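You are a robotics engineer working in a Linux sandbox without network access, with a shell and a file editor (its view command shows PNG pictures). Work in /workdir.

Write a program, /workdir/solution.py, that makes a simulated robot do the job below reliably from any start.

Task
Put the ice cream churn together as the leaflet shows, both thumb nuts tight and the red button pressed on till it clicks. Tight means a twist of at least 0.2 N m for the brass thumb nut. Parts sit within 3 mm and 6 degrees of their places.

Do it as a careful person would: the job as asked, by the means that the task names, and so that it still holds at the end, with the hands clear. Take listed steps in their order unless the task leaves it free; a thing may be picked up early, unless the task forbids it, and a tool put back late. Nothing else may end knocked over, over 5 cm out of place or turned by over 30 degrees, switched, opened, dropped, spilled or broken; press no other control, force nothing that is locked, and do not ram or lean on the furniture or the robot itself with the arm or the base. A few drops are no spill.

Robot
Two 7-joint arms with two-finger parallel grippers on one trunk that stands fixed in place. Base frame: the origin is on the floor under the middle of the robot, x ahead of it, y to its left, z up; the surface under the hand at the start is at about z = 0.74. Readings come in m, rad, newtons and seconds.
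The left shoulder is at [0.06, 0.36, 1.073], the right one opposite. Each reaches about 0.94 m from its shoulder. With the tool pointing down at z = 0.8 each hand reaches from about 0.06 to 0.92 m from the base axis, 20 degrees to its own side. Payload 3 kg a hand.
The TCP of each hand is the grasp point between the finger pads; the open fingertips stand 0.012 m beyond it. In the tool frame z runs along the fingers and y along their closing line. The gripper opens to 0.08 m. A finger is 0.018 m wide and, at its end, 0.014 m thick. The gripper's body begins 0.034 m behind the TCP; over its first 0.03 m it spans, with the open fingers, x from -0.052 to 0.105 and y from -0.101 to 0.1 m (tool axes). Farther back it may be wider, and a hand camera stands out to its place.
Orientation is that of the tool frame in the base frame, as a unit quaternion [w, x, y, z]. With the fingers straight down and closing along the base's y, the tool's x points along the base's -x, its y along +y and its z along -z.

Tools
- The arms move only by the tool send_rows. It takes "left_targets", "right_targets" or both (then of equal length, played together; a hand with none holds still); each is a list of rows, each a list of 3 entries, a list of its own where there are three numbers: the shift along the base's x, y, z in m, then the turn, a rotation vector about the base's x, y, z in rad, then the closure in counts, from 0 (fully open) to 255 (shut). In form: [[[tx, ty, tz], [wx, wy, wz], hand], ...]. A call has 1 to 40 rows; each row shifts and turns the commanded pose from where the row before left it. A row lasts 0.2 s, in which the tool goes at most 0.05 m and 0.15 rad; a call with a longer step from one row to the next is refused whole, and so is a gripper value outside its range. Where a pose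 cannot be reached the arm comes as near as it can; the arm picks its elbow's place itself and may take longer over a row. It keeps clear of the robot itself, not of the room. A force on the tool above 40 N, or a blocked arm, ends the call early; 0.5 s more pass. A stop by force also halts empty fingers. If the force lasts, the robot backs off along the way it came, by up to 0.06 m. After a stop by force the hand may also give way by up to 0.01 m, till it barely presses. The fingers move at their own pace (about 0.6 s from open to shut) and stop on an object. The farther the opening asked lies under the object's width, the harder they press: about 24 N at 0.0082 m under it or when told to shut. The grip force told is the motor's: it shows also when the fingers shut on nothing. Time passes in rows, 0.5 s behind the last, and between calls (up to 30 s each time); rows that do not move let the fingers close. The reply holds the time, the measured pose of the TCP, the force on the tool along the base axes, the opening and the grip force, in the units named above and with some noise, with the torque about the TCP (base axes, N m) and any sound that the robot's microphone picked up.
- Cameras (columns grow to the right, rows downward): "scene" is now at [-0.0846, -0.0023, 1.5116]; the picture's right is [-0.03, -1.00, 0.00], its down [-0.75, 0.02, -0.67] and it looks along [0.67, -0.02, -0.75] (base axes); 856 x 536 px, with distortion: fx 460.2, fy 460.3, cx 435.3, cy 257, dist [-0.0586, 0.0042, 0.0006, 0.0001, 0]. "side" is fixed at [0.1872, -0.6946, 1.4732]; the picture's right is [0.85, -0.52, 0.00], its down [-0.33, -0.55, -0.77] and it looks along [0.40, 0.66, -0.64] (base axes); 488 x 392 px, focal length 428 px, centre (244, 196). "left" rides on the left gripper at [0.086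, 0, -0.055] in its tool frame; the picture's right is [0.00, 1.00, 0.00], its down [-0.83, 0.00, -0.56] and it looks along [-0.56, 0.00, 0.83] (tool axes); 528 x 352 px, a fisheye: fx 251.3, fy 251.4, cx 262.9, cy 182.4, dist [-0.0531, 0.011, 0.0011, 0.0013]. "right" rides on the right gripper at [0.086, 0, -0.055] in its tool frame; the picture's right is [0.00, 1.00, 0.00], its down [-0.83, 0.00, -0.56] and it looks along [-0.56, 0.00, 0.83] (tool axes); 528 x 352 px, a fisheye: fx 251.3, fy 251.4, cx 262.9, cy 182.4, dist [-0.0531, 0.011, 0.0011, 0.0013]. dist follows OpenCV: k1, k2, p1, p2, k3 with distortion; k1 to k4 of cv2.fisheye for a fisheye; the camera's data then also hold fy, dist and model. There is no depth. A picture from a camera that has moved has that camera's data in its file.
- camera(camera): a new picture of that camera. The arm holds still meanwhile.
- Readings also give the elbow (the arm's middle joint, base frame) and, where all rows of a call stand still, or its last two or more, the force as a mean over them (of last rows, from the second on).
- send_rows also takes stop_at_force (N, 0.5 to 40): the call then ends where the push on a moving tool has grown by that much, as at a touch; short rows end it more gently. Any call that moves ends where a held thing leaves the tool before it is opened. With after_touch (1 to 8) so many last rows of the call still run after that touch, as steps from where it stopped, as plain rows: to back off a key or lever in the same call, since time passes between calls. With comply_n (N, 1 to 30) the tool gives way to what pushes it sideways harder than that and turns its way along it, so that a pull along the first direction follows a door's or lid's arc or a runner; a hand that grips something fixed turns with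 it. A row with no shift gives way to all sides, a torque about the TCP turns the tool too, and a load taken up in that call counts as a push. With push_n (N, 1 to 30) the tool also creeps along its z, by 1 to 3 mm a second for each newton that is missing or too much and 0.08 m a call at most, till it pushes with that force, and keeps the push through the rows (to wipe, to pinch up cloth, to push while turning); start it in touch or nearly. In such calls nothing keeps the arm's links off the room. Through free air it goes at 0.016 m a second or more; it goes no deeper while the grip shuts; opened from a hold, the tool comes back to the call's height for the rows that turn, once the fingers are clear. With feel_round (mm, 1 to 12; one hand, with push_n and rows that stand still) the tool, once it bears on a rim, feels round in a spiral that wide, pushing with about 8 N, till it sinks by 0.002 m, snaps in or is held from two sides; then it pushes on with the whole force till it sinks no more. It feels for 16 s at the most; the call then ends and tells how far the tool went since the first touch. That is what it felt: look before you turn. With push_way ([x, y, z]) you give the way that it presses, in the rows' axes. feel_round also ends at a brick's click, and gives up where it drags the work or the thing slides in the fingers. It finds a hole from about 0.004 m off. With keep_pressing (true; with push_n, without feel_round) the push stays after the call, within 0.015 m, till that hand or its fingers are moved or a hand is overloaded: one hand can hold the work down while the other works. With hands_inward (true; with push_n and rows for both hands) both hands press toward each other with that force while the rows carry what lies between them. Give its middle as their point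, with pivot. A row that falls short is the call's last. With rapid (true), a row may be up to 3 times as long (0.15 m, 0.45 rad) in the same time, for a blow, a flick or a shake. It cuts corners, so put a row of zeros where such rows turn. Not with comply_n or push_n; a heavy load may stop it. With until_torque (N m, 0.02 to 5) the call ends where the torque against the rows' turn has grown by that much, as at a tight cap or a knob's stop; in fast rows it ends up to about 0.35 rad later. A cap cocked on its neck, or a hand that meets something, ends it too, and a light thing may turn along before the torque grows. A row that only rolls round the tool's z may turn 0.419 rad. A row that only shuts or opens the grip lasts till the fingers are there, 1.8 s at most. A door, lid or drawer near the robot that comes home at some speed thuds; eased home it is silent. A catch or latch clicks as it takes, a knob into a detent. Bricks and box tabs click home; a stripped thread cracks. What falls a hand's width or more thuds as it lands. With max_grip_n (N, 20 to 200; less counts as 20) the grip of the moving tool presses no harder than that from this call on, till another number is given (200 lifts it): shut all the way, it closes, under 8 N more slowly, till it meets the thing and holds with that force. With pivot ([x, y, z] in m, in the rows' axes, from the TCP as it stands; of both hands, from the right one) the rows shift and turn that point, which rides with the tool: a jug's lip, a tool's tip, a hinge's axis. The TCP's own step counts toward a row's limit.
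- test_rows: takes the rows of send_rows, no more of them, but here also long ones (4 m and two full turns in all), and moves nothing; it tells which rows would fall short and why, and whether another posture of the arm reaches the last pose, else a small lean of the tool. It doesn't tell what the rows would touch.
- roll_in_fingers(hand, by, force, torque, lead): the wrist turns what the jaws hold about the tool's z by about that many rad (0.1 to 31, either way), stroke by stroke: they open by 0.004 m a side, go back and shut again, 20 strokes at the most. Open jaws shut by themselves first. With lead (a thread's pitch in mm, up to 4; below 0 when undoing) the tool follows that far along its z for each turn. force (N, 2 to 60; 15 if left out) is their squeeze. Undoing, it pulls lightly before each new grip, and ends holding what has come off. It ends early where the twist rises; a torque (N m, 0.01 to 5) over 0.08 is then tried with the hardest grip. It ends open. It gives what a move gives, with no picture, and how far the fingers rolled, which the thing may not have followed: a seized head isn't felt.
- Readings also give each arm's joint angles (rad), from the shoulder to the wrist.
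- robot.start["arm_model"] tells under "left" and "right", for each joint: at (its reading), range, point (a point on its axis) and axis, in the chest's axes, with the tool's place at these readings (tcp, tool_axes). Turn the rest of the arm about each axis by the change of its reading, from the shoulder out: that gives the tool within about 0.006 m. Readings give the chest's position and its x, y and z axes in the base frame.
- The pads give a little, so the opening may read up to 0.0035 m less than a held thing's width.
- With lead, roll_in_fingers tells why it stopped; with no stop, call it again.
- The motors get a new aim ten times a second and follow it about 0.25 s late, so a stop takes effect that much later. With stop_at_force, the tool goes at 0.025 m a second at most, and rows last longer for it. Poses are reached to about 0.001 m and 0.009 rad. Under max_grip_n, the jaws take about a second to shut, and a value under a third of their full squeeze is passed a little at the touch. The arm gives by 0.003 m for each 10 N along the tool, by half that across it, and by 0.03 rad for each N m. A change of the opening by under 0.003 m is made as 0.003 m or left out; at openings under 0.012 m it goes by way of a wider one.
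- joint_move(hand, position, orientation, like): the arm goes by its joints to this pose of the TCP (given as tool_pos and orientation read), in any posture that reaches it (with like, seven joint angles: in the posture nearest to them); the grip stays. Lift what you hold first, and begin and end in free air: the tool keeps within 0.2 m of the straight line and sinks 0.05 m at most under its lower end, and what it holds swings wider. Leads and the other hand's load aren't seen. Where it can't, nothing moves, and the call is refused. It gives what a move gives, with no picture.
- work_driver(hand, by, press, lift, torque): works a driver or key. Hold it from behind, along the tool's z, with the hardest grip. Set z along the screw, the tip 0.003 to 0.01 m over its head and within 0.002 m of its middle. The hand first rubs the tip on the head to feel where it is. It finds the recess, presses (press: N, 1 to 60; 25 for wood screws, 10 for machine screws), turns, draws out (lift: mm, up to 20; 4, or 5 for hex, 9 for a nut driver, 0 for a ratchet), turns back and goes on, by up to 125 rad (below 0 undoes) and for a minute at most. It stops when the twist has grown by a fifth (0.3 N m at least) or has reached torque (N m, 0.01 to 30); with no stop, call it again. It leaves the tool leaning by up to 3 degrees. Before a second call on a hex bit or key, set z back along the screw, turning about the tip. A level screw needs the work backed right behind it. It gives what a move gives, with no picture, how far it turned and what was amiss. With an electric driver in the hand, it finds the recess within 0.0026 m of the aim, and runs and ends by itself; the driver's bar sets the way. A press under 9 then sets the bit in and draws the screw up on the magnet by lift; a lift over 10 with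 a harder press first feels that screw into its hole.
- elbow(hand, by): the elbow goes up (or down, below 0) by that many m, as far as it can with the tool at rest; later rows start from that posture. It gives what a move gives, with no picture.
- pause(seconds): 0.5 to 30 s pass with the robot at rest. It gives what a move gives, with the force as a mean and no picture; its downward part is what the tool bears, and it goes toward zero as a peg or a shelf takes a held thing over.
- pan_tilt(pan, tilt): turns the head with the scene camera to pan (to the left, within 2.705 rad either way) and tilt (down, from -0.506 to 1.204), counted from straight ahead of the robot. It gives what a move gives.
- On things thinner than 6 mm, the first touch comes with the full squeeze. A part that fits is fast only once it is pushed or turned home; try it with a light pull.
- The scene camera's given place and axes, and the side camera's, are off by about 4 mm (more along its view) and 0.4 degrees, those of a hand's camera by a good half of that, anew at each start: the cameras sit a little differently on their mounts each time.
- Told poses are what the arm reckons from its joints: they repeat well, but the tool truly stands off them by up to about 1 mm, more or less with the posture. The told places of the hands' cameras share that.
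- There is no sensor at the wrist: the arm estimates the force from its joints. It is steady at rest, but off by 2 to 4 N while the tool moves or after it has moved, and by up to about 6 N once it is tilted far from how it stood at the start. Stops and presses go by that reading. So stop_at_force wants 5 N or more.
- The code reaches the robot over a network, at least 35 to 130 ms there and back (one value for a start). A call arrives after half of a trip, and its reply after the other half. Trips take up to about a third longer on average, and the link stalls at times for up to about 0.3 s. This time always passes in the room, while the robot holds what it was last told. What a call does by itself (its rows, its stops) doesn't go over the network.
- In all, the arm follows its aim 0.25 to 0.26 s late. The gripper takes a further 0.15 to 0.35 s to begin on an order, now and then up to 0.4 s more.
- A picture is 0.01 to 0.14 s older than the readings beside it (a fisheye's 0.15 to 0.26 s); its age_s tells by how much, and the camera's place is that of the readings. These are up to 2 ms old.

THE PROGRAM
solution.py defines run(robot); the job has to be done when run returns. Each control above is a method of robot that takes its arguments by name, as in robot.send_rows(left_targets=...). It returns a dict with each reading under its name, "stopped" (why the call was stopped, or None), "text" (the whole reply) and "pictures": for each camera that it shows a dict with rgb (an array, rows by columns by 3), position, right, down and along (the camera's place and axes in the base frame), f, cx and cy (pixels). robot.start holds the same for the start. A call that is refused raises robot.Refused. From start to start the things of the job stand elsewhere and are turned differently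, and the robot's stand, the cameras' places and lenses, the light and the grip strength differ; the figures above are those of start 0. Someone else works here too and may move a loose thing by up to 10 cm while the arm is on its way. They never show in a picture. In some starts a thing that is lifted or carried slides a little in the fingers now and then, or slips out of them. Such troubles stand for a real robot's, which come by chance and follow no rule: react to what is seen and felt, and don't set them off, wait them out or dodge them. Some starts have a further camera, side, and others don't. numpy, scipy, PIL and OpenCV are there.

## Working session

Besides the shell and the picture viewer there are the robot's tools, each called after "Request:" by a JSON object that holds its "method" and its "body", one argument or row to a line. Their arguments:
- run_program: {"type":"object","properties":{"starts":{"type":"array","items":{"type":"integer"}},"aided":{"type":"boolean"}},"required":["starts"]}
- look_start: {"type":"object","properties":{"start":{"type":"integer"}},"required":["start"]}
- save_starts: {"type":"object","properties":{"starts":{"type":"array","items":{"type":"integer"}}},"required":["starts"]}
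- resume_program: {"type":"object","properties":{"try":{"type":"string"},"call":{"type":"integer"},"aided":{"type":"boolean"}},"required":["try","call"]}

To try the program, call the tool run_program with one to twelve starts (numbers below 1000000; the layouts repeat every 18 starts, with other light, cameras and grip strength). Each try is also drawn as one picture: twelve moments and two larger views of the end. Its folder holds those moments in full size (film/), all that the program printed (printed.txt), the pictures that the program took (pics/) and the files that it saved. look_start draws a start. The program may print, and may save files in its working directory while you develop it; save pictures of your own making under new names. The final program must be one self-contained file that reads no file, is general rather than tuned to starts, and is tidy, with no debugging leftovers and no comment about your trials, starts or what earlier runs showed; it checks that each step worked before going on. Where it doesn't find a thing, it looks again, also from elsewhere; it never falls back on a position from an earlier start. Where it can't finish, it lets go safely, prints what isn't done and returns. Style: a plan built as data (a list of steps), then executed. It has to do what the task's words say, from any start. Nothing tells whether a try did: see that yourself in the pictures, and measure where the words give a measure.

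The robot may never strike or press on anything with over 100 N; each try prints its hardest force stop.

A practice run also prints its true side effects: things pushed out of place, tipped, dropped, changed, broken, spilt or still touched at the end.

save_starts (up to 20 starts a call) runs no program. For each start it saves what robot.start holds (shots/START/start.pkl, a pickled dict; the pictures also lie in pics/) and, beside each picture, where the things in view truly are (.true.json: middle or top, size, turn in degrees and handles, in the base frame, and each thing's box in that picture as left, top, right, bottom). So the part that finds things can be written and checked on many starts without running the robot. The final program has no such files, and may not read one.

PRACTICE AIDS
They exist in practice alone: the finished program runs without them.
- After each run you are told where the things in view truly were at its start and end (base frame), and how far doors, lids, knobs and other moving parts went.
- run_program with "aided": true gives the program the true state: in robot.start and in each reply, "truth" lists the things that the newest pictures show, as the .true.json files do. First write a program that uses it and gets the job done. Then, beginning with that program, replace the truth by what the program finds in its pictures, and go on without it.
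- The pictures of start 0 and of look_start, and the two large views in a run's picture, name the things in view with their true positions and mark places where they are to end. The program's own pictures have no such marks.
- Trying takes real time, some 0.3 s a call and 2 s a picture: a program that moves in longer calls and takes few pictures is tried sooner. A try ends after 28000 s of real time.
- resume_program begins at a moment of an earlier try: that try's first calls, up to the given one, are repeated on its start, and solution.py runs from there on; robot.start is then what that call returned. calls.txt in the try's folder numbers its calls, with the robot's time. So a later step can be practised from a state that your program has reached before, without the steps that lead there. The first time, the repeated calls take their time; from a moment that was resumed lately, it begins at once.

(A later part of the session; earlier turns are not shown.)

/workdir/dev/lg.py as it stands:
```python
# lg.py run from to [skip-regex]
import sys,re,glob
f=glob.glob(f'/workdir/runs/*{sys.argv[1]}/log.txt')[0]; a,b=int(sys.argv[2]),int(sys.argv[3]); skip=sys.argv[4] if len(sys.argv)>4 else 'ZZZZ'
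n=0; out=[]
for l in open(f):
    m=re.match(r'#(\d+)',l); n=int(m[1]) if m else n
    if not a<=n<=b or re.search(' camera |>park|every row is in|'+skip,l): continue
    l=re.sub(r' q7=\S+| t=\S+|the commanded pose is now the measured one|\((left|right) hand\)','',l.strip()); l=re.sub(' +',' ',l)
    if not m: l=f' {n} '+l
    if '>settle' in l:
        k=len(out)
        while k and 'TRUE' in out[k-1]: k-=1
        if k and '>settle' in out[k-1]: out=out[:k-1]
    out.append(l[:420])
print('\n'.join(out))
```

Request:
{"method": "run_program", "body": {
  "starts": [0,1,2,3,4,5,7,12,13,14,16,17],
  "aided": true
}}

```text
start 0: the program ran to its end; ended at 476 s after 281 calls; force stops 0; side effects: none; picture: runs/018_start0/film.png
truly, at the start (base frame, m): wooden churn pail middle [0.604, -0.009, 0.815], turned -93.0 degrees; churn can middle [0.448, 0.176, 0.784], turned -94.0 degrees; churn paddle middle [0.594, 0.167, 0.821], turned 4.0 degrees; blue can lid middle [0.662, 0.321, 0.754], turned 48.0 degrees; red churn bridge middle [0.555, -0.365, 0.753], turned 122.0 degrees; churn crank middle [0.419, -0.337, 0.762], turned 84.0 degrees; brass thumb nut middle [0.749, -0.109, 0.748], turned 43.0 degrees; brass thumb nut middle [0.602, -0.207, 0.748], turned -104.0 degrees; red crank button middle [0.469, 0.01, 0.748], turned -49.0 degrees; churn leaflet middle [0.901, 0.127, 0.873], turned -86.0 degrees
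truly, at the end (base frame, m): wooden churn pail middle [0.603, -0.009, 0.815], turned -94.0 degrees; churn can middle [0.603, -0.01, 0.796], turned -102.0 degrees; churn paddle middle [0.603, -0.009, 0.837], turned -4.0 degrees; blue can lid middle [0.603, -0.01, 0.847], turned 42.0 degrees; red churn bridge middle [0.603, -0.01, 0.879], turned 86.0 degrees; churn crank middle [0.419, -0.337, 0.762], turned 84.0 degrees; brass thumb nut middle [0.61, 0.085, 0.882], turned 69.0 degrees; brass thumb nut middle [0.602, -0.202, 0.748], turned -103.0 degrees; red crank button middle [0.469, 0.01, 0.748], turned -49.0 degrees

start 1: the program ran to its end; ended at 907 s after 553 calls; force stops 0; side effects: none; picture: runs/018_start1/film.png
truly, at the start (base frame, m): wooden churn pail middle [0.545, 0.104, 0.815], turned -73.0 degrees; churn can middle [0.546, 0.323, 0.784], turned -118.0 degrees; churn paddle middle [0.667, 0.309, 0.821], turned 4.0 degrees; blue can lid middle [0.573, 0.503, 0.754], turned 24.0 degrees; red churn bridge middle [0.695, -0.324, 0.753], turned -87.0 degrees; churn crank middle [0.702, 0.057, 0.762], turned -70.0 degrees; brass thumb nut middle [0.572, -0.164, 0.748], turned -10.0 degrees; brass thumb nut middle [0.773, -0.074, 0.748], turned -137.0 degrees; red crank button middle [0.862, -0.163, 0.748], turned 38.0 degrees; churn leaflet middle [0.935, 0.2, 0.873], turned -92.0 degrees
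truly, at the end (base frame, m): wooden churn pail middle [0.547, 0.101, 0.815], turned -76.0 degrees; churn can middle [0.548, 0.101, 0.796], turned -121.0 degrees; churn paddle middle [0.549, 0.101, 0.837], turned 14.0 degrees; blue can lid middle [0.548, 0.101, 0.847], turned 27.0 degrees; red churn bridge middle [0.548, 0.101, 0.879], turned -76.0 degrees; churn crank middle [0.519, 0.094, 0.913], turned -166.0 degrees; brass thumb nut middle [0.569, 0.009, 0.882], turned -27.0 degrees; brass thumb nut middle [0.525, 0.192, 0.882], turned -116.0 degrees; red crank button middle [0.549, 0.101, 0.919], turned 123.0 degrees

start 2: the program ran to its end; ended at 1171 s after 673 calls; force stops 0; side effects: none; picture: runs/018_start2/film.png
truly, at the start (base frame, m): wooden churn pail middle [0.566, 0.086, 0.815], turned -94.0 degrees; churn can middle [0.464, 0.297, 0.784], turned -48.0 degrees; churn paddle middle [0.667, 0.284, 0.821], turned -123.0 degrees; blue can lid middle [0.497, 0.525, 0.754], turned -145.0 degrees; red churn bridge middle [0.653, -0.288, 0.753], turned -18.0 degrees; churn crank middle [0.466, -0.355, 0.762], turned 54.0 degrees; brass thumb nut middle [0.674, -0.132, 0.748], turned -59.0 degrees; brass thumb nut middle [0.39, 0.148, 0.748], turned -142.0 degrees; red crank button middle [0.458, -0.126, 0.748], turned 89.0 degrees; churn leaflet middle [0.854, 0.147, 0.873], turned -93.0 degrees
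truly, at the end (base frame, m): wooden churn pail middle [0.549, 0.088, 0.815], turned -113.0 degrees; churn can middle [0.55, 0.087, 0.796], turned -61.0 degrees; churn paddle middle [0.55, 0.088, 0.837], turned -113.0 degrees; blue can lid middle [0.549, 0.088, 0.847], turned -169.0 degrees; red churn bridge middle [0.549, 0.089, 0.879], turned -114.0 degrees; churn crank middle [0.522, 0.1, 0.913], turned 157.0 degrees; brass thumb nut middle [0.512, 0.002, 0.882], turned -98.0 degrees; brass thumb nut middle [0.586, 0.174, 0.882], turned 128.0 degrees; red crank button middle [0.55, 0.088, 0.919], turned 83.0 degrees

start 3: the program ran to its end; ended at 994 s after 615 calls; force stops 0; side effects: none; picture: runs/018_start3/film.png
truly, at the start (base frame, m): wooden churn pail middle [0.69, 0.1, 0.815], turned -90.0 degrees; churn can middle [0.546, 0.522, 0.784], turned -152.0 degrees; churn paddle middle [0.692, 0.455, 0.821], turned 54.0 degrees; blue can lid middle [0.52, 0.175, 0.754], turned 105.0 degrees; red churn bridge middle [0.735, -0.109, 0.753], turned 23.0 degrees; churn crank middle [0.612, 0.302, 0.762], turned 86.0 degrees; brass thumb nut middle [0.817, 0.124, 0.748], turned 9.0 degrees; brass thumb nut middle [0.497, -0.217, 0.748], turned 109.0 degrees; red crank button middle [0.535, -0.123, 0.748], turned 52.0 degrees
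truly, at the end (base frame, m): wooden churn pail middle [0.682, 0.038, 0.815], turned -101.0 degrees; churn can middle [0.683, 0.037, 0.796], turned -160.0 degrees; churn paddle middle [0.683, 0.037, 0.837], turned 77.0 degrees; blue can lid middle [0.683, 0.037, 0.847], turned 94.0 degrees; red churn bridge middle [0.683, 0.038, 0.879], turned 79.0 degrees; churn crank middle [0.712, 0.03, 0.913], turned -13.0 degrees; brass thumb nut middle [0.701, 0.13, 0.882], turned -23.0 degrees; brass thumb nut middle [0.664, -0.055, 0.882], turned 81.0 degrees; red crank button middle [0.683, 0.037, 0.919], turned 58.0 degrees

start 4: the program ran to its end; ended at 1086 s after 603 calls; force stops 0; side effects: none; picture: runs/018_start4/film.png
truly, at the start (base frame, m): wooden churn pail middle [0.767, 0.235, 0.815], turned -100.0 degrees; churn can middle [0.562, 0.249, 0.784], turned -30.0 degrees; churn paddle middle [0.517, 0.041, 0.821], turned 175.0 degrees; blue can lid middle [0.559, 0.409, 0.754], turned -143.0 degrees; red churn bridge middle [0.781, -0.339, 0.753], turned 66.0 degrees; churn crank middle [0.778, -0.059, 0.762], turned -18.0 degrees; brass thumb nut middle [0.652, -0.1, 0.748], turned -85.0 degrees; brass thumb nut middle [0.588, -0.168, 0.748], turned -116.0 degrees; red crank button middle [0.648, -0.162, 0.748], turned 4.0 degrees
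truly, at the end (base frame, m): wooden churn pail middle [0.767, 0.235, 0.815], turned -105.0 degrees; churn can middle [0.768, 0.235, 0.796], turned -35.0 degrees; churn paddle middle [0.768, 0.235, 0.837], turned 164.0 degrees; blue can lid middle [0.768, 0.235, 0.847], turned -143.0 degrees; red churn bridge middle [0.767, 0.236, 0.879], turned 75.0 degrees; churn crank middle [0.797, 0.227, 0.913], turned -16.0 degrees; brass thumb nut middle [0.743, 0.144, 0.882], turned -123.0 degrees; brass thumb nut middle [0.791, 0.326, 0.882], turned -114.0 degrees; red crank button middle [0.768, 0.235, 0.919], turned 10.0 degrees

start 5: the program ran to its end; ended at 950 s after 560 calls; force stops 0; side effects: none; picture: runs/018_start5/film.png
truly, at the start (base frame, m): wooden churn pail middle [0.73, -0.133, 0.815], turned 166.0 degrees; churn can middle [0.75, 0.32, 0.784], turned 53.0 degrees; churn paddle middle [0.712, 0.13, 0.821], turned 65.0 degrees; blue can lid middle [0.539, 0.245, 0.754], turned 172.0 degrees; red churn bridge middle [0.742, -0.4, 0.753], turned -115.0 degrees; churn crank middle [0.549, -0.127, 0.762], turned -103.0 degrees; brass thumb nut middle [0.57, 0.117, 0.748], turned -98.0 degrees; brass thumb nut middle [0.523, -0.255, 0.748], turned 45.0 degrees; red crank button middle [0.565, -0.003, 0.748], turned -84.0 degrees
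truly, at the end (base frame, m): wooden churn pail middle [0.715, -0.146, 0.815], turned 159.0 degrees; churn can middle [0.716, -0.146, 0.796], turned 31.0 degrees; churn paddle middle [0.717, -0.145, 0.837], turned 67.0 degrees; blue can lid middle [0.716, -0.146, 0.847], turned 158.0 degrees; red churn bridge middle [0.716, -0.146, 0.879], turned -21.0 degrees; churn crank middle [0.729, -0.118, 0.913], turned 67.0 degrees; brass thumb nut middle [0.803, -0.179, 0.882], turned -139.0 degrees; brass thumb nut middle [0.628, -0.112, 0.882], turned 11.0 degrees; red crank button middle [0.717, -0.145, 0.919], turned -90.0 degrees

start 7: the program ran to its end; ended at 1550 s after 997 calls; force stops 0; side effects: none; picture: runs/018_start7/film.png
truly, at the start (base frame, m): wooden churn pail middle [0.589, 0.035, 0.815], turned -173.0 degrees; churn can middle [0.752, 0.419, 0.784], turned -54.0 degrees; churn paddle middle [0.791, 0.184, 0.821], turned -69.0 degrees; blue can lid middle [0.504, 0.416, 0.754], turned -26.0 degrees; red churn bridge middle [0.84, -0.191, 0.753], turned -5.0 degrees; churn crank middle [0.745, -0.009, 0.762], turned 89.0 degrees; brass thumb nut middle [0.575, 0.219, 0.748], turned -133.0 degrees; brass thumb nut middle [0.736, 0.098, 0.748], turned 174.0 degrees; red crank button middle [0.558, -0.186, 0.748], turned 46.0 degrees
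truly, at the end (base frame, m): wooden churn pail middle [0.592, 0.05, 0.815], turned -179.0 degrees; churn can middle [0.593, 0.05, 0.796], turned -60.0 degrees; churn paddle middle [0.594, 0.05, 0.837], turned -89.0 degrees; blue can lid middle [0.593, 0.05, 0.847], turned -26.0 degrees; red churn bridge middle [0.593, 0.05, 0.879], turned 1.0 degrees; churn crank middle [0.595, 0.02, 0.913], turned -89.0 degrees; brass thumb nut middle [0.498, 0.049, 0.882], turned -164.0 degrees; brass thumb nut middle [0.686, 0.052, 0.882], turned -173.0 degrees; red crank button middle [0.594, 0.05, 0.919], turned 48.0 degrees

start 12: the program ran to its end; ended at 1255 s after 699 calls; force stops 0; side effects: none; picture: runs/018_start12/film.png
truly, at the start (base frame, m): wooden churn pail middle [0.771, -0.002, 0.815], turned 101.0 degrees; churn can middle [0.59, 0.084, 0.784], turned 112.0 degrees; churn paddle middle [0.912, 0.349, 0.821], turned -117.0 degrees; blue can lid middle [0.639, 0.461, 0.754], turned 11.0 degrees; red churn bridge middle [0.785, -0.342, 0.753], turned -9.0 degrees; churn crank middle [0.756, -0.222, 0.762], turned -118.0 degrees; brass thumb nut middle [0.549, -0.011, 0.748], turned 167.0 degrees; brass thumb nut middle [0.637, -0.203, 0.748], turned -44.0 degrees; red crank button middle [0.628, -0.071, 0.748], turned -163.0 degrees
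truly, at the end (base frame, m): wooden churn pail middle [0.745, -0.001, 0.815], turned 67.0 degrees; churn can middle [0.745, 0.0, 0.796], turned 73.0 degrees; churn paddle middle [0.746, 0.0, 0.837], turned -113.0 degrees; blue can lid middle [0.746, 0.0, 0.847], turned -22.0 degrees; red churn bridge middle [0.746, -0.001, 0.879], turned -113.0 degrees; churn crank middle [0.719, 0.012, 0.913], turned 157.0 degrees; brass thumb nut middle [0.782, 0.086, 0.882], turned 69.0 degrees; brass thumb nut middle [0.709, -0.087, 0.882], turned -113.0 degrees; red crank button middle [0.746, 0.0, 0.919], turned -159.0 degrees

start 13: the program ran to its end; ended at 1036 s after 634 calls; force stops 0; side effects: none; picture: runs/018_start13/film.png
truly, at the start (base frame, m): wooden churn pail middle [0.781, -0.039, 0.815], turned -168.0 degrees; churn can middle [0.578, 0.01, 0.784], turned 152.0 degrees; churn paddle middle [0.62, 0.138, 0.821], turned -64.0 degrees; blue can lid middle [0.746, 0.316, 0.754], turned 176.0 degrees; red churn bridge middle [0.77, -0.211, 0.753], turned -175.0 degrees; churn crank middle [0.57, -0.129, 0.762], turned -91.0 degrees; brass thumb nut middle [0.712, -0.32, 0.748], turned -175.0 degrees; brass thumb nut middle [0.599, -0.292, 0.748], turned 47.0 degrees; red crank button middle [0.654, -0.332, 0.748], turned 48.0 degrees
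truly, at the end (base frame, m): wooden churn pail middle [0.698, -0.117, 0.815], turned 134.0 degrees; churn can middle [0.699, -0.117, 0.796], turned 135.0 degrees; churn paddle middle [0.699, -0.116, 0.837], turned -46.0 degrees; blue can lid middle [0.699, -0.117, 0.847], turned 158.0 degrees; red churn bridge middle [0.699, -0.117, 0.879], turned 134.0 degrees; churn crank middle [0.721, -0.096, 0.913], turned 44.0 degrees; brass thumb nut middle [0.764, -0.185, 0.882], turned 120.0 degrees; brass thumb nut middle [0.633, -0.05, 0.882], turned 0.0 degrees; red crank button middle [0.699, -0.116, 0.919], turned 48.0 degrees

start 14: the program ran to its end; ended at 1973 s after 1172 calls; force stops 0; side effects: none; picture: runs/018_start14/film.png
truly, at the start (base frame, m): wooden churn pail middle [0.677, 0.108, 0.815], turned 6.0 degrees; churn can middle [0.733, 0.485, 0.784], turned -178.0 degrees; churn paddle middle [0.489, 0.172, 0.821], turned 124.0 degrees; blue can lid middle [0.648, 0.325, 0.754], turned -15.0 degrees; red churn bridge middle [0.835, -0.183, 0.753], turned 6.0 degrees; churn crank middle [0.524, -0.234, 0.762], turned -111.0 degrees; brass thumb nut middle [0.763, -0.036, 0.748], turned 125.0 degrees; brass thumb nut middle [0.679, -0.09, 0.748], turned -175.0 degrees; red crank button middle [0.65, -0.024, 0.748], turned -164.0 degrees; churn leaflet middle [0.94, 0.152, 0.873], turned -98.0 degrees
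truly, at the end (base frame, m): wooden churn pail middle [0.675, 0.122, 0.815], turned -16.0 degrees; churn can middle [0.675, 0.121, 0.796], turned 103.0 degrees; churn paddle middle [0.676, 0.122, 0.837], turned 76.0 degrees; blue can lid middle [0.675, 0.121, 0.847], turned -43.0 degrees; red churn bridge middle [0.675, 0.121, 0.879], turned -16.0 degrees; churn crank middle [0.669, 0.093, 0.913], turned -104.0 degrees; brass thumb nut middle [0.765, 0.096, 0.882], turned 71.0 degrees; brass thumb nut middle [0.584, 0.147, 0.882], turned 138.0 degrees; red crank button middle [0.676, 0.122, 0.92], turned -170.0 degrees

start 16: the program ran to its end; ended at 517 s after 311 calls; force stops 0; side effects: none; picture: runs/018_start16/film.png
truly, at the start (base frame, m): wooden churn pail middle [0.74, 0.15, 0.815], turned -90.0 degrees; churn can middle [0.643, 0.395, 0.784], turned 115.0 degrees; churn paddle middle [0.818, 0.357, 0.821], turned -38.0 degrees; blue can lid middle [0.831, 0.502, 0.754], turned -102.0 degrees; red churn bridge middle [0.558, -0.135, 0.753], turned 89.0 degrees; churn crank middle [0.582, 0.097, 0.762], turned -35.0 degrees; brass thumb nut middle [0.876, 0.091, 0.748], turned -14.0 degrees; brass thumb nut middle [0.59, 0.178, 0.748], turned 158.0 degrees; red crank button middle [0.632, -0.179, 0.748], turned 35.0 degrees
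truly, at the end (base frame, m): wooden churn pail middle [0.706, 0.211, 0.815], turned -91.0 degrees; churn can middle [0.706, 0.211, 0.796], turned 119.0 degrees; churn paddle middle [0.706, 0.211, 0.837], turned -1.0 degrees; blue can lid middle [0.706, 0.211, 0.847], turned -103.0 degrees; red churn bridge middle [0.706, 0.211, 0.879], turned 89.0 degrees; churn crank middle [0.582, 0.097, 0.762], turned -35.0 degrees; brass thumb nut middle [0.876, 0.091, 0.748], turned -14.0 degrees; brass thumb nut middle [0.708, 0.305, 0.882], turned 97.0 degrees; red crank button middle [0.632, -0.179, 0.748], turned 35.0 degrees

start 17: the program ran to its end; ended at 259 s after 161 calls; force stops 0; side effects: none; picture: runs/018_start17/film.png
truly, at the start (base frame, m): wooden churn pail middle [0.524, 0.123, 0.815], turned 0.0 degrees; churn can middle [0.425, 0.304, 0.784], turned 62.0 degrees; churn paddle middle [0.628, 0.313, 0.821], turned 46.0 degrees; blue can lid middle [0.47, 0.461, 0.754], turned 56.0 degrees; red churn bridge middle [0.565, -0.261, 0.753], turned 76.0 degrees; churn crank middle [0.415, -0.117, 0.762], turned -9.0 degrees; brass thumb nut middle [0.68, 0.091, 0.748], turned 153.0 degrees; brass thumb nut middle [0.385, -0.182, 0.748], turned -76.0 degrees; red crank button middle [0.488, -0.094, 0.748], turned -131.0 degrees
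truly, at the end (base frame, m): wooden churn pail middle [0.524, 0.123, 0.815], turned 0.0 degrees; churn can middle [0.524, 0.123, 0.796], turned 63.0 degrees; churn paddle middle [0.524, 0.123, 0.837], turned 1.0 degrees; blue can lid middle [0.524, 0.123, 0.847], turned 57.0 degrees; red churn bridge middle [0.525, 0.122, 0.879], turned -180.0 degrees; churn crank middle [0.415, -0.117, 0.762], turned -9.0 degrees; brass thumb nut middle [0.676, 0.091, 0.748], turned 112.0 degrees; brass thumb nut middle [0.385, -0.182, 0.748], turned -76.0 degrees; red crank button middle [0.488, -0.094, 0.748], turned -131.0 degrees
```

```bash
cd /workdir; python3 dev/sm.py 018
```

```text
0: can; pad; lid; bri; relay; nut p2; nut T@-0.4:.13,-.11,-.13,.11,-.09,.2,.23; !259 nut: nut is not in fingers; !264 nut: no hand can bring nut to pail; !266 nut: no hand can bring nut to pail; !268 nut: no hand can bring nut to pail; !270 nut: no hand can bring nut to pail; !272 nut: no hand can bring nut to pail; !274 nut: no hand can bring nut to pail; !276 nut: no hand can bring nut to pail; !278 nut: no hand can bring nut to pail; !280 nut: no hand can bring nut to pail; !281 Not done: nut, crank, button; cpu32
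1: can; pad; lid; bri p1; nut; nut T@-1.6:.14,.08,.12,.09,.24,.09,.23; nut; nut T@-1.3:-.1,-.19,.09,.16,-.13,.22,.12,.2; relay; cra; relay; but; snap; but; !449 button: button is not all way down; but; but; !461 button: button is not all way down; but; but; !471 button: button is not all way down; but; but; !483 button: button is not all way down; but; but; !497 button: button is not all way down; but; but; !507 button: button is not all way down; but; but; !517 button: button is not all way down; but; but; !528 button: button is not all way down; but; but; !538 button: button is not all way down; but; but; !552 button: button is not all way down; !553 Not done: button; cpu54
2: can; pad; lid; bri; nut; nut T@-0.8:.14,.14,-.18,-.13,.17,.09,.24,-.18,-.11,-.1,-.09,.22; nut; nut T@-1.0:-.08,-.19,.13,.15,.28,-.1,.27; relay; relay; relay; relay; relay; !457 crank: no hand can bring crank to pail; !471 crank: right arm did not get there (out of reach); relay; !482 crank: crank does not lie as it did; !498 crank: right arm did not get there (out of reach); relay; cra; !548 button: right arm did not get there (out of reach); relay; but; snap; but; !589 button: button is not all way down; but; but; !600 button: button is not all way down; but; but; !612 button: button is not all way down; but; but; !622 button: button is not all way down; but; but; !633 button: button is not all way down; but; but; !642 button: button is not all way down; but; but; !652 button: button is not all way down; but; but; !661 button: button is not all way down; but; but; !672 button: button is not all way down; !673 Not done: button; cpu86
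3: SLIDE@19; can; pad; lid; !110 bridge: bridge is not in fingers; relay; bri; relay; nut p4; nut T@-1.3:.11,-.08,.11,.24,-.11,-.09,.14,.24; nut; nut T@-1.5:-.13,.14,.23,.1,.21; cra; but p1; snap; but; !519 button: button is not all way down; but; but; !530 button: button is not all way down; but; but; !540 button: button is not all way down; but; but; !550 button: button is not all way down; but; but; !561 button: button is not all way down; but; but; !571 button: button is not all way down; but; but; !581 button: button is not all way down; but; but; !592 button: button is not all way down; but; but; !603 button: button is not all way down; but; but; !614 button: button is not all way down; !615 Not done: button; cpu72
4: can; pad; lid; relay; bri; nut p2; nut T@-1.8:-.21,-.12,-.27,.11,.23,.1,.15,.12,-.08,.13,.15,-.22,.2; nut; nut T@-3.3:-.09,-.13,.11,.17,.11,.21,-.13,-.14,.16,.1,.15,-.09,.12,-.12,.13,.15,.15,.35; relay; cra; but p2; snap; but; !507 button: button is not all way down; but; but; !517 button: button is not all way down; but; but; !527 button: button is not all way down; but; but; !537 button: button is not all way down; but; but; !547 button: button is not all way down; but; but; !558 button: button is not all way down; but; but; !571 button: button is not all way down; but; but; !581 button: button is not all way down; but; but; !591 button: button is not all way down; but; but; !602 button: button is not all way down; !603 Not done: button; cpu84
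5: SLIDE@17; can; relay; pad; lid; bri; nut p1; nut T@-0.6:-.11,.12,.09,.27,.34; nut; nut T@-1.5:.09,-.11,.08,.17,.33,-.08,.08,.15,.24; relay; cra; but; snap; but; !465 button: button is not all way down; but; but; !476 button: button is not all way down; but; but; !486 button: button is not all way down; but; but; !496 button: button is not all way down; but; but; !506 button: button is not all way down; but; but; !517 button: button is not all way down; but; but; !528 button: button is not all way down; but; but; !538 button: button is not all way down; but; but; !549 button: button is not all way down; but; but; !559 button: button is not all way down; !560 Not done: button; cpu54
7: can; pad; lid; !98 bridge: bridge is not in fingers; bri; relay; nut; nut T@-1.4:.09,-.14,.15,-.15,-.14,-.12,.28,.11,.21; !293 nut: nut is not in fingers; !299 nut: nut does not lie as it did; nut p9; nut T@-2.3:.17,.09,-.28,.08,.1,.17,-.11,.09,-.16,.23,.17,.16,-.12,.08,.15,.22; !511 crank: crank does not lie as it did; relay; !590 crank: pail has moved p6; relay; !759 crank: crank does not go on p22; relay; cra p13; but; but; snap; but; !900 button: button is not all way down; but; but; !912 button: button is not all way down; but; but; !923 button: button is not all way down; but; but; !935 button: button is not all way down; but; but; !945 button: button is not all way down; but; but; !959 button: button is not all way down; but; but; !968 button: button is not all way down; but; but; !978 button: button is not all way down; but; but; !987 button: button is not all way down; but; but; !996 button: button is not all way down; !997 Not done: button; cpu97
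12: SLIDE@19; can; relay; pad; lid; !122 bridge: bridge does not lie as it did; bri; nut p6; nut T@-1.1:-.12,.11,.11,-.08,.3,.21; SLIDE@302; nut; nut T@-1.5:-.09,-.1,.1,.18,.15,-.09,.17,.18,.22,.31; !438 crank: pail is not where it was; !471 crank: pail is nowhere to be seen; SLIDE@486; relay; cra; cra; relay; but p3; snap; but; !600 button: button is not all way down; but; but; but; !612 button: button is not all way down; but; but; !624 button: button is not all way down; but; but; !634 button: button is not all way down; but; but; !644 button: button is not all way down; but; but; !654 button: button is not all way down; but; but; !668 button: button is not all way down; but; but; !678 button: button is not all way down; but; but; !688 button: button is not all way down; but; but; !698 button: button is not all way down; !699 Not done: button; cpu178
13: SLIDE@17; can; pad; relay; lid; relay; bri p1; nut; nut T@-1.0:-.09,.09,.14,.09,.13,-.18,-.16,.34,.36; nut; nut T@-2.4:.08,-.09,-.22,.17,.16,-.16,.21,.15,.08,-.15,-.08,-.11,.25; !450 crank: crank is not in fingers; !456 crank: crank does not lie as it did; !459 crank: crank does not lie as it did; relay; cra; but; snap; but; !532 button: button is not all way down; but; but; but; !544 button: button is not all way down; but; but; !558 button: button is not all way down; but; but; !568 button: button is not all way down; but; but; !578 button: button is not all way down; but; but; !589 button: button is not all way down; but; but; !602 button: button is not all way down; but; but; !612 button: button is not all way down; but; but; !622 button: button is not all way down; but; but; !633 button: button is not all way down; !634 Not done: button; cpu98
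14: can; !170 paddle: paddle does not go on p16; relay; !180 paddle: paddle does not lie as it did; !324 paddle: paddle does not go on p16; relay; !334 paddle: paddle does not lie as it did; !480 paddle: paddle does not go on p16; relay; pad; lid; relay; bri; relay; nut; nut T@-1.0:-.09,-.08,-.09,.13,.28,.21; nut p1; !871 nut: pail is not where it was; !903 nut: pail is nowhere to be seen; nut T@-2.2:.14,.09,.16,.26,.15,-.12,.19,.34; nut T@-5.6:.08,.15,.08,-.1,.34,.1,.09,-.08,-.17,.17,-.14,.2,-.11,-.14,-.1,.23; cra p3; snap; but; but; !1075 button: button is not all way down; but; but; !1089 button: button is not all way down; but; but; !1101 button: button is not all way down; but; but; !1110 button: button is not all way down; but; but; !1123 button: button is not all way down; but; but; !1132 button: button is not all way down; but; but; !1141 button: button is not all way down; but; but; !1152 button: button is not all way down; but; but; !1161 button: button is not all way down; but; but; !1171 button: button is not all way down; !1172 Not done: button; cpu248
16: SLIDE@21; can; pad; lid; bri; relay; nut; nut T@-2.8:.13,-.08,.19,.15,.27,.08,.1,.17,.1,.31; !292 nut: no hand can bring nut to pail; !294 nut: no hand can bring nut to pail; !296 nut: no hand can bring nut to pail; !298 nut: no hand can bring nut to pail; !300 nut: no hand can bring nut to pail; !302 nut: no hand can bring nut to pail; !304 nut: no hand can bring nut to pail; !306 nut: no hand can bring nut to pail; !308 nut: no hand can bring nut to pail; !310 nut: no hand can bring nut to pail; !311 Not done: nut, crank, button; cpu66
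17: can; pad; !62 lid: lid does not lie as it did; !74 lid: lid is not in fingers; lid; bri; !130 nut: nut does not lie as it did; !141 nut: nut is not in fingers; !146 nut: no hand can bring nut to pail; !148 nut: no hand can bring nut to pail; !150 nut: no hand can bring nut to pail; !152 nut: no hand can bring nut to pail; !154 nut: no hand can bring nut to pail; !156 nut: no hand can bring nut to pail; !158 nut: no hand can bring nut to pail; !160 nut: no hand can bring nut to pail; !161 Not done: nut, nut, crank, button; cpu29
```

```bash
cd /workdir; python3 dev/lg.py 018_start1 432 461 | cut -c1-330; for s in 2 3 4 5 7 12 13 14; do grep -B1 -A0 "heard" runs/018_start$s/log.txt | grep heard | cut -c1-160 ; done
```

```text
#432 put_on>insert>lower {left: 8,stop_at_force: 7.0} (549.1,101.4,187.4) F[1.6,2.3,0.4] Tz0.34 o=19.2 g=20.1 stopped in row 8 : touch
 432 TRUE paddle (548,102) z 16..179 yaw 14.0 tilt 0
 432 TRUE crank (519,95) z 148..199 yaw -166.0 tilt 4
 432 TRUE button (548,102) z 172..188 yaw 125.0 tilt 2
#433 let_go>_o>open {left: 1} (549.0,101.4,187.3) F[1.9,1.8,-0.5] Tz0.35 o=31.2 g=0.1
 433 TRUE button (548,103) z 172..188 yaw 123.0 tilt 0
#434 put_on {left: 3} (548.6,101.4,211.6) F[3.1,0.9,-2.0] Tz0.07 o=31.2 g=0.0
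#435 confirm>look_at>travel {left: 4} (547.4,102.5,221.7) F[1.7,-1.0,-2.2] Tz0.22 o=31.2 g=0.0
#436 travel>_o>open {left: 1} (547.5,102.4,221.7) F[1.7,-1.1,-2.2] Tz0.22 o=80.0 g=0.1
 437 fit refine pail q=0.71 (547.4,100.0,0.2) yaw 103.4 tilt 0.0 d=[ 0.1 -0.4 0.2] r=[-0. 0. -0.1]
 437 fit check_churn pail q=0.90 (547.3,99.9,0.3) yaw 103.6 tilt 0.0 d=[-0.1 -0.1 0.3] r=[-0. -0. 0.1]
 437 fit confirm button q=0.91 (547.3,102.9,174.4) yaw 88.1 tilt 0.1 d=[-1.3 1.5 1.9] r=[-0.1 -0. -0.6]
 437 PRINT SEATED button [ 2.87 -0.74 174.36] 0.91
#438 click_on>_o>open {left: 1} (547.5,102.5,221.7) F[1.6,-0.9,-2.3] Tz0.21 o=0.0 g=15.7
#444 click_on>settle {left: 4} (547.7,103.0,206.6) F[0.9,0.2,-0.6] Tz0.21 o=0.0 g=15.4
#445 click_on>lower {left: 23,stop_at_force: 28.0} (548.7,101.9,199.1) F[3.1,-1.0,1.4] Tz0.01 o=0.0 g=15.6 heard: snap | stopped in row 23 : touch
 445 TRUE crank (518,95) z 148..199 yaw -166.0 tilt 5
 445 TRUE button (548,102) z 171..187 yaw 123.0 tilt 0
#446 click_on {left: 3} (547.3,102.6,223.9) F[2.8,1.5,-2.3] Tz0.04 o=0.0 g=15.6
 446 TRUE crank (519,95) z 148..199 yaw -166.0 tilt 5
#447 confirm>look_at>travel {left: 4} (546.2,102.9,221.6) F[2.4,0.3,-2.7] Tz0.19 o=0.0 g=15.3
#448 travel>_o>open {left: 1} (546.2,102.9,221.5) F[2.4,0.3,-2.9] Tz0.19 o=80.0 g=0.0
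 449 fit refine pail q=0.68 (547.7,100.3,0.4) yaw 103.4 tilt 0.0 d=[0.4 0.4 0.4] r=[-0. -0. -0.1]
 449 fit check_churn pail q=0.91 (547.6,100.3,0.4) yaw 103.5 tilt 0.0 d=[-0.1 0. 0.4] r=[-0. -0. 0.1]
 449 fit confirm button q=0.98 (547.3,103.0,173.8) yaw 89.4 tilt 0.1 d=[-0.4 -0.3 -0.6] r=[ 0. -0.1 0.8]
 449 PRINT SEATED button [ 2.69 -0.33 173.76] 0.98
 449 PRINT button: the button is not all the way down
#450 confirm>look_at>travel {left: 4} (546.2,102.9,221.6) F[2.5,0.3,-2.9] Tz0.2 o=80.0 g=0.0
 451 fit refine pail q=0.73 (547.7,100.3,0.2) yaw 103.4 tilt 0.0 d=[0.1 0. 0.2] r=[-0. -0. -0.2]
 451 fit check_churn pail q=0.91 (547.6,100.3,0.4) yaw 103.5 tilt 0.0 d=[-0.1 -0. 0.4] r=[-0. -0. 0.2]
 451 fit confirm button q=0.94 (547.2,103.1,173.9) yaw 89.0 tilt 0.1 d=[-0.1 0.1 0.1] r=[ 0. -0.1 0.4]
 451 PRINT SEATED button [ 2.79 -0.29 173.85] 0.94
#452 click_on>_o>open {left: 1} (546.2,102.9,221.6) F[2.4,0.2,-2.9] Tz0.19 o=0.0 g=14.9
#456 click_on>settle {left: 4} (547.2,103.3,206.5) F[1.7,0.3,-1.0] Tz0.13 o=0.0 g=14.8
#457 click_on>lower {left: 24,stop_at_force: 28.0} (548.2,102.8,199.0) F[3.3,-0.6,1.3] Tz0.21 o=0.0 g=15.2 stopped in row 23 : touch
 457 TRUE lid (548,102) z 93..121 yaw 27.0 tilt 0
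 457 TRUE nut (525,192) z 134..150 yaw -116.0 tilt 0
#458 click_on {left: 3} (547.1,102.8,223.6) F[2.2,0.3,-1.3] Tz0.16 o=0.0 g=15.2
#459 confirm>look_at>travel {left: 4} (546.5,102.9,221.3) F[2.8,0.4,-0.7] Tz0.17 o=0.0 g=15.7
#460 travel>_o>open {left: 1} (546.5,102.9,221.4) F[2.7,0.4,-0.5] Tz0.16 o=79.6 g=0.0
 461 fit refine pail q=0.72 (547.7,100.2,0.3) yaw 103.4 tilt 0.0 d=[ 0.2 -0.1 0.3] r=[-0. -0. -0.1]
 461 fit check_churn pail q=0.92 (547.6,100.3,0.5) yaw 103.6 tilt 0.0 d=[-0.2 0.1 0.5] r=[-0. -0. 0.1]
 461 fit confirm button q=0.97 (547.4,102.8,173.8) yaw 89.2 tilt 0.0 d=[ 0.2 -0.3 -0.1] r=[-0. -0. 0.5]
 461 PRINT SEATED button [ 2.5 -0.4 173.75] 0.97
 461 PRINT button: the button is not all the way down
#585  click_on>lower {left: 24,stop_at_force: 28.0} t=1026.8 (550.4,88.3,198.6) F[-0.4,1.8,4.1] Tz-0.02 o=0.0 g=22.9 q7=-0.3,0.3,0.8,2.2,-0.3,0.8,-1.0 heard: sn
#515  click_on>lower {left: 23,stop_at_force: 28.0} t=833.1 (680.7,38.5,198.8) F[1.1,-1.5,2.2] Tz-0.13 o=0.0 g=16.0 q7=0.1,0.7,0.5,1.6,-0.4,1.0,0.2 heard: snap 
#503  click_on>lower {left: 24,stop_at_force: 28.0} t=901.6 (765.9,234.7,198.9) F[-6.3,2.0,28.0] Tz0.09 o=0.0 g=19.0 q7=-0.1,0.7,0.4,1.5,-0.3,1.0,0.1 heard: sna
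#461  click_on>lower {right: 23,stop_at_force: 28.0} t=796.2 (714.9,-145.5,199.2) F[-0.3,-0.4,1.9] Tz0.11 o=0.0 g=14.6 q7=0.8,0.7,-0.6,1.6,0.4,1.0,-1.4 heard: s
#896  click_on>lower {right: 24,stop_at_force: 28.0} t=1381.5 (590.9,50.3,198.7) F[0.2,-0.1,2.6] Tz0.07 o=0.0 g=17.3 q7=0.9,0.5,-0.3,1.7,0.2,0.9,0.3 heard: snap
#596  click_on>lower {right: 24,stop_at_force: 28.0} t=1037.2 (743.0,-2.9,197.7) F[-1.0,0.4,24.5] Tz0.13 o=0.0 g=29.7 q7=0.7,0.9,-0.4,1.1,0.4,1.2,-0.6 heard: sn
#528  click_on>lower {right: 24,stop_at_force: 28.0} t=864.5 (699.3,-118.3,199.4) F[-0.7,1.1,4.5] Tz-0.07 o=0.0 g=26.0 q7=0.5,0.6,-0.2,1.6,0.1,1.0,-0.2 heard: s
#1061  let_go>_o>open {right: 1} t=1734.5 (675.4,118.9,185.4) F[-0.5,0.9,0.8] Tz0.14 o=31.8 g=0.0 q7=0.3,1.1,0.7,1.0,-0.6,1.3,-0.4 heard: snap
```

```bash
cd /workdir; for s in 1 2 3 4 5 7 12 13 14; do echo "== $s: $(for k in crank button paddle; do grep "TRUE $k" runs/018_start$s/log.txt | tail -2 | sed 's/ *TRUE//' | tr '\n' ';'; done)"; done; python3 dev/lg.py 018_start14 1055 1075 | cut -c1-230
```

```text
== 1:  crank (519,95) z 148..199 yaw -167.0 tilt 5; crank (519,94) z 148..199 yaw -166.0 tilt 5; button (548,101) z 171..187 yaw 123.0 tilt 0; button (549,101) z 171..187 yaw 123.0 tilt 0; paddle (548,101) z 16..179 yaw 14.0 tilt 0; paddle (549,101) z 16..179 yaw 14.0 tilt 0;
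== 2:  crank (521,100) z 148..199 yaw 157.0 tilt 5; crank (522,100) z 148..199 yaw 157.0 tilt 5; button (549,88) z 171..187 yaw 83.0 tilt 0; button (550,88) z 171..187 yaw 83.0 tilt 0; paddle (549,88) z 16..179 yaw -113.0 tilt 0; paddle (550,88) z 16..179 yaw -113.0 tilt 0;
== 3:  crank (713,30) z 147..199 yaw -13.0 tilt 5; crank (712,30) z 148..199 yaw -13.0 tilt 5; button (682,37) z 171..187 yaw 58.0 tilt 0; button (683,37) z 171..187 yaw 58.0 tilt 0; paddle (683,38) z 16..179 yaw 77.0 tilt 0; paddle (683,37) z 16..179 yaw 77.0 tilt 0;
== 4:  crank (797,227) z 148..199 yaw -16.0 tilt 5; crank (796,227) z 148..199 yaw -16.0 tilt 5; button (767,235) z 171..187 yaw 10.0 tilt 0; button (769,235) z 171..187 yaw 10.0 tilt 0; paddle (767,235) z 16..179 yaw 164.0 tilt 0; paddle (768,235) z 16..179 yaw 164.0 tilt 0;
== 5:  crank (727,-119) z 148..199 yaw 67.0 tilt 4; crank (729,-118) z 148..199 yaw 67.0 tilt 5; button (716,-145) z 171..187 yaw -90.0 tilt 0; button (717,-145) z 171..187 yaw -90.0 tilt 0; paddle (716,-145) z 16..179 yaw 67.0 tilt 0; paddle (717,-145) z 16..179 yaw 67.0 tilt 0;
== 7:  crank (595,19) z 148..199 yaw -89.0 tilt 5; crank (595,20) z 148..199 yaw -89.0 tilt 5; button (593,50) z 171..187 yaw 48.0 tilt 0; button (594,50) z 171..187 yaw 48.0 tilt 0; paddle (593,50) z 16..179 yaw -89.0 tilt 0; paddle (594,50) z 16..179 yaw -89.0 tilt 0;
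== 12:  crank (719,12) z 148..199 yaw 157.0 tilt 5; crank (718,12) z 148..199 yaw 157.0 tilt 5; button (746,-1) z 171..187 yaw -159.0 tilt 0; button (746,0) z 171..187 yaw -159.0 tilt 0; paddle (746,-1) z 16..179 yaw -113.0 tilt 0; paddle (746,0) z 16..179 yaw -113.0 tilt 0;
== 13:  crank (721,-97) z 148..199 yaw 44.0 tilt 5; crank (720,-96) z 148..199 yaw 44.0 tilt 5; button (699,-117) z 171..187 yaw 48.0 tilt 0; button (699,-116) z 171..187 yaw 48.0 tilt 0; paddle (699,-117) z 16..179 yaw -46.0 tilt 0; paddle (699,-116) z 16..179 yaw -46.0 tilt 0;
== 14:  crank (669,93) z 148..199 yaw -104.0 tilt 4; crank (669,93) z 148..199 yaw -104.0 tilt 5; button (675,122) z 172..188 yaw -170.0 tilt 0; button (676,122) z 172..188 yaw -170.0 tilt 0; paddle (675,122) z 16..179 yaw 76.0 tilt 0; paddle (676,122) z 16..179 yaw 76.0 tilt 0;
 1055 fit check_hold button q=0.63 (673.7,119.8,192.9) yaw -0.2 tilt 0.2 d=[0.8 0.2 0. ] r=[-0. 0. -0.3]
 1055 fit check_hold button q=0.67 (674.1,121.9,191.7) yaw 1.1 tilt 4.6 d=[-0.2 0.2 1.3] r=[ 0. -4.4 -1.7]
 1055 fit refine pail q=0.65 (674.4,119.6,-1.1) yaw 164.4 tilt 0.0 d=[ 1.9 -0.8 -1.1] r=[0. 0. 0.1]
 1055 detect pail 2.7s 0.65 (674.4,119.6,0.0) yaw 164.4 tilt 0.0; 0.65 (674.4,119.6,0.0) yaw 164.4 tilt 0.0
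 1055 fit check_churn pail q=0.88 (674.4,119.8,-0.4) yaw 164.3 tilt 0.0 d=[-0.1 0.2 -0.4] r=[-0. 0. -0.1]
 1055 fit check_churn paddle q=0.79 (675.5,119.0,16.0) yaw 165.6 tilt 0.0 d=[-0.1 -1.8 -0. ] r=[ 0. -0. -0.8]
#1056 put_on {right: 3} (675.5,118.2,199.3) F[-0.9,2.2,0.7] Tz0.22 o=18.9 g=26.2
 1056 TRUE button (676,121) z 184..200 yaw -170.0 tilt 0
 1057 fit check_hold button q=0.68 (675.6,118.6,184.1) yaw -0.5 tilt 0.2 d=[0. 0.2 0. ] r=[ 0. -0. -0.]
 1057 fit check_hold button q=0.68 (675.7,119.1,183.9) yaw -1.6 tilt 1.0 d=[-0.2 0.3 0.2] r=[ 0.4 -0.7 1.1]
 1057 fit refine pail q=0.61 (674.6,119.7,-1.2) yaw 164.5 tilt 0.0 d=[ 0.3 -0. -1.2] r=[0. 0. 0.2]
 1057 detect pail 2.9s 0.61 (674.6,119.7,0.0) yaw 164.5 tilt 0.0; 0.38 (674.5,119.4,0.0) yaw 163.5 tilt 0.0
 1057 fit check_churn pail q=0.84 (674.6,119.7,-0.5) yaw 164.3 tilt 0.0 d=[-0. -0. -0.5] r=[-0. 0. -0.1]
 1057 fit check_churn paddle q=0.70 (675.5,118.6,16.0) yaw 166.3 tilt 0.0 d=[-0.2 -0.4 0. ] r=[ 0. -0. 0.6]
#1059 put_on>insert>settle {right: 4} (675.4,118.5,196.6) F[0.2,2.0,0.9] Tz0.19 o=18.9 g=25.7
 1059 TRUE button (676,121) z 181..197 yaw -170.0 tilt 0
#1060 put_on>insert>lower {right: 8,stop_at_force: 7.0} (675.4,118.9,187.3) F[-1.1,0.4,6.1] Tz0.09 o=18.9 g=26.1
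 1060 TRUE button (676,121) z 172..188 yaw -170.0 tilt 0
#1061 let_go>_o>open {right: 1} (675.4,118.9,185.4) F[-0.5,0.9,0.8] Tz0.14 o=31.8 g=0.0 heard: snap
 1061 TRUE button (675,121) z 172..188 yaw -170.0 tilt 0
#1062 put_on {right: 3} (675.0,118.8,209.9) F[-0.1,1.1,0.2] Tz0.11 o=31.8 g=0.0
#1063 confirm>look_at>travel {right: 4} (676.2,118.7,213.5) F[0.1,2.1,0.4] Tz0.15 o=31.8 g=0.2
#1064 travel>_o>open {right: 1} (676.1,118.7,213.6) F[0.0,2.0,0.5] Tz0.14 o=79.9 g=0.1
 1065 fit refine pail q=0.65 (674.5,119.6,-1.0) yaw 164.4 tilt 0.0 d=[-0.1 -0.1 -1. ] r=[ 0. -0. 0.]
 1065 detect pail 2.7s 0.65 (674.5,119.6,0.0) yaw 164.4 tilt 0.0; 0.65 (674.5,119.6,0.0) yaw 164.4 tilt 0.0
 1065 fit check_churn pail q=0.87 (674.7,119.9,-0.7) yaw 164.3 tilt 0.0 d=[ 0.2 0.3 -0.7] r=[-0. 0. -0.1]
 1065 fit confirm button q=0.89 (675.3,118.3,173.3) yaw -1.2 tilt 0.2 d=[-0.3 -1.3 0.8] r=[ 0.1 -0.1 -0.3]
 1065 PRINT SEATED button [ -1.06 1.36 173.25] 0.89
#1066 click_on>_o>open {right: 1} (676.1,118.7,213.6) F[0.0,2.1,0.6] Tz0.14 o=0.0 g=20.3
#1070 click_on>settle {right: 4} (675.2,118.2,206.5) F[-0.4,2.4,0.1] Tz0.1 o=0.0 g=19.5
#1071 click_on>lower {right: 24,stop_at_force: 28.0} (675.3,118.4,200.5) F[-0.8,1.1,4.4] Tz0.14 o=0.0 g=19.4 stopped in row 22 : touch
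#1072 click_on {right: 3} (675.1,119.0,224.8) F[-0.2,1.6,-1.3] Tz0.03 o=0.0 g=19.8
#1073 confirm>look_at>travel {right: 4} (675.1,118.4,213.0) F[-0.2,0.7,2.5] Tz0.2 o=0.0 g=20.2
#1074 travel>_o>open {right: 1} (675.3,118.2,212.9) F[-0.2,0.8,2.5] Tz0.2 o=79.5 g=0.0
 1075 fit refine pail q=0.63 (674.7,119.7,-1.0) yaw 164.4 tilt 0.0 d=[-0. -0.2 -1. ] r=[-0. -0. 0.1]
 1075 detect pail 3.0s 0.63 (674.7,119.7,0.0) yaw 164.4 tilt 0.0; 0.63 (674.7,119.7,0.0) yaw 164.4 tilt 0.0
 1075 fit check_churn pail q=0.87 (674.8,119.7,-0.6) yaw 164.3 tilt 0.0 d=[ 0.1 0. -0.6] r=[-0. 0. -0.]
 1075 fit confirm button q=0.92 (675.3,117.8,173.5) yaw -1.9 tilt 0.2 d=[-0.1 -0.3 0.3] r=[ 0. -0.2 -1. ]
 1075 PRINT SEATED button [ -1.05 1.68 173.52] 0.92
 1075 PRINT button: the button is not all the way down
```

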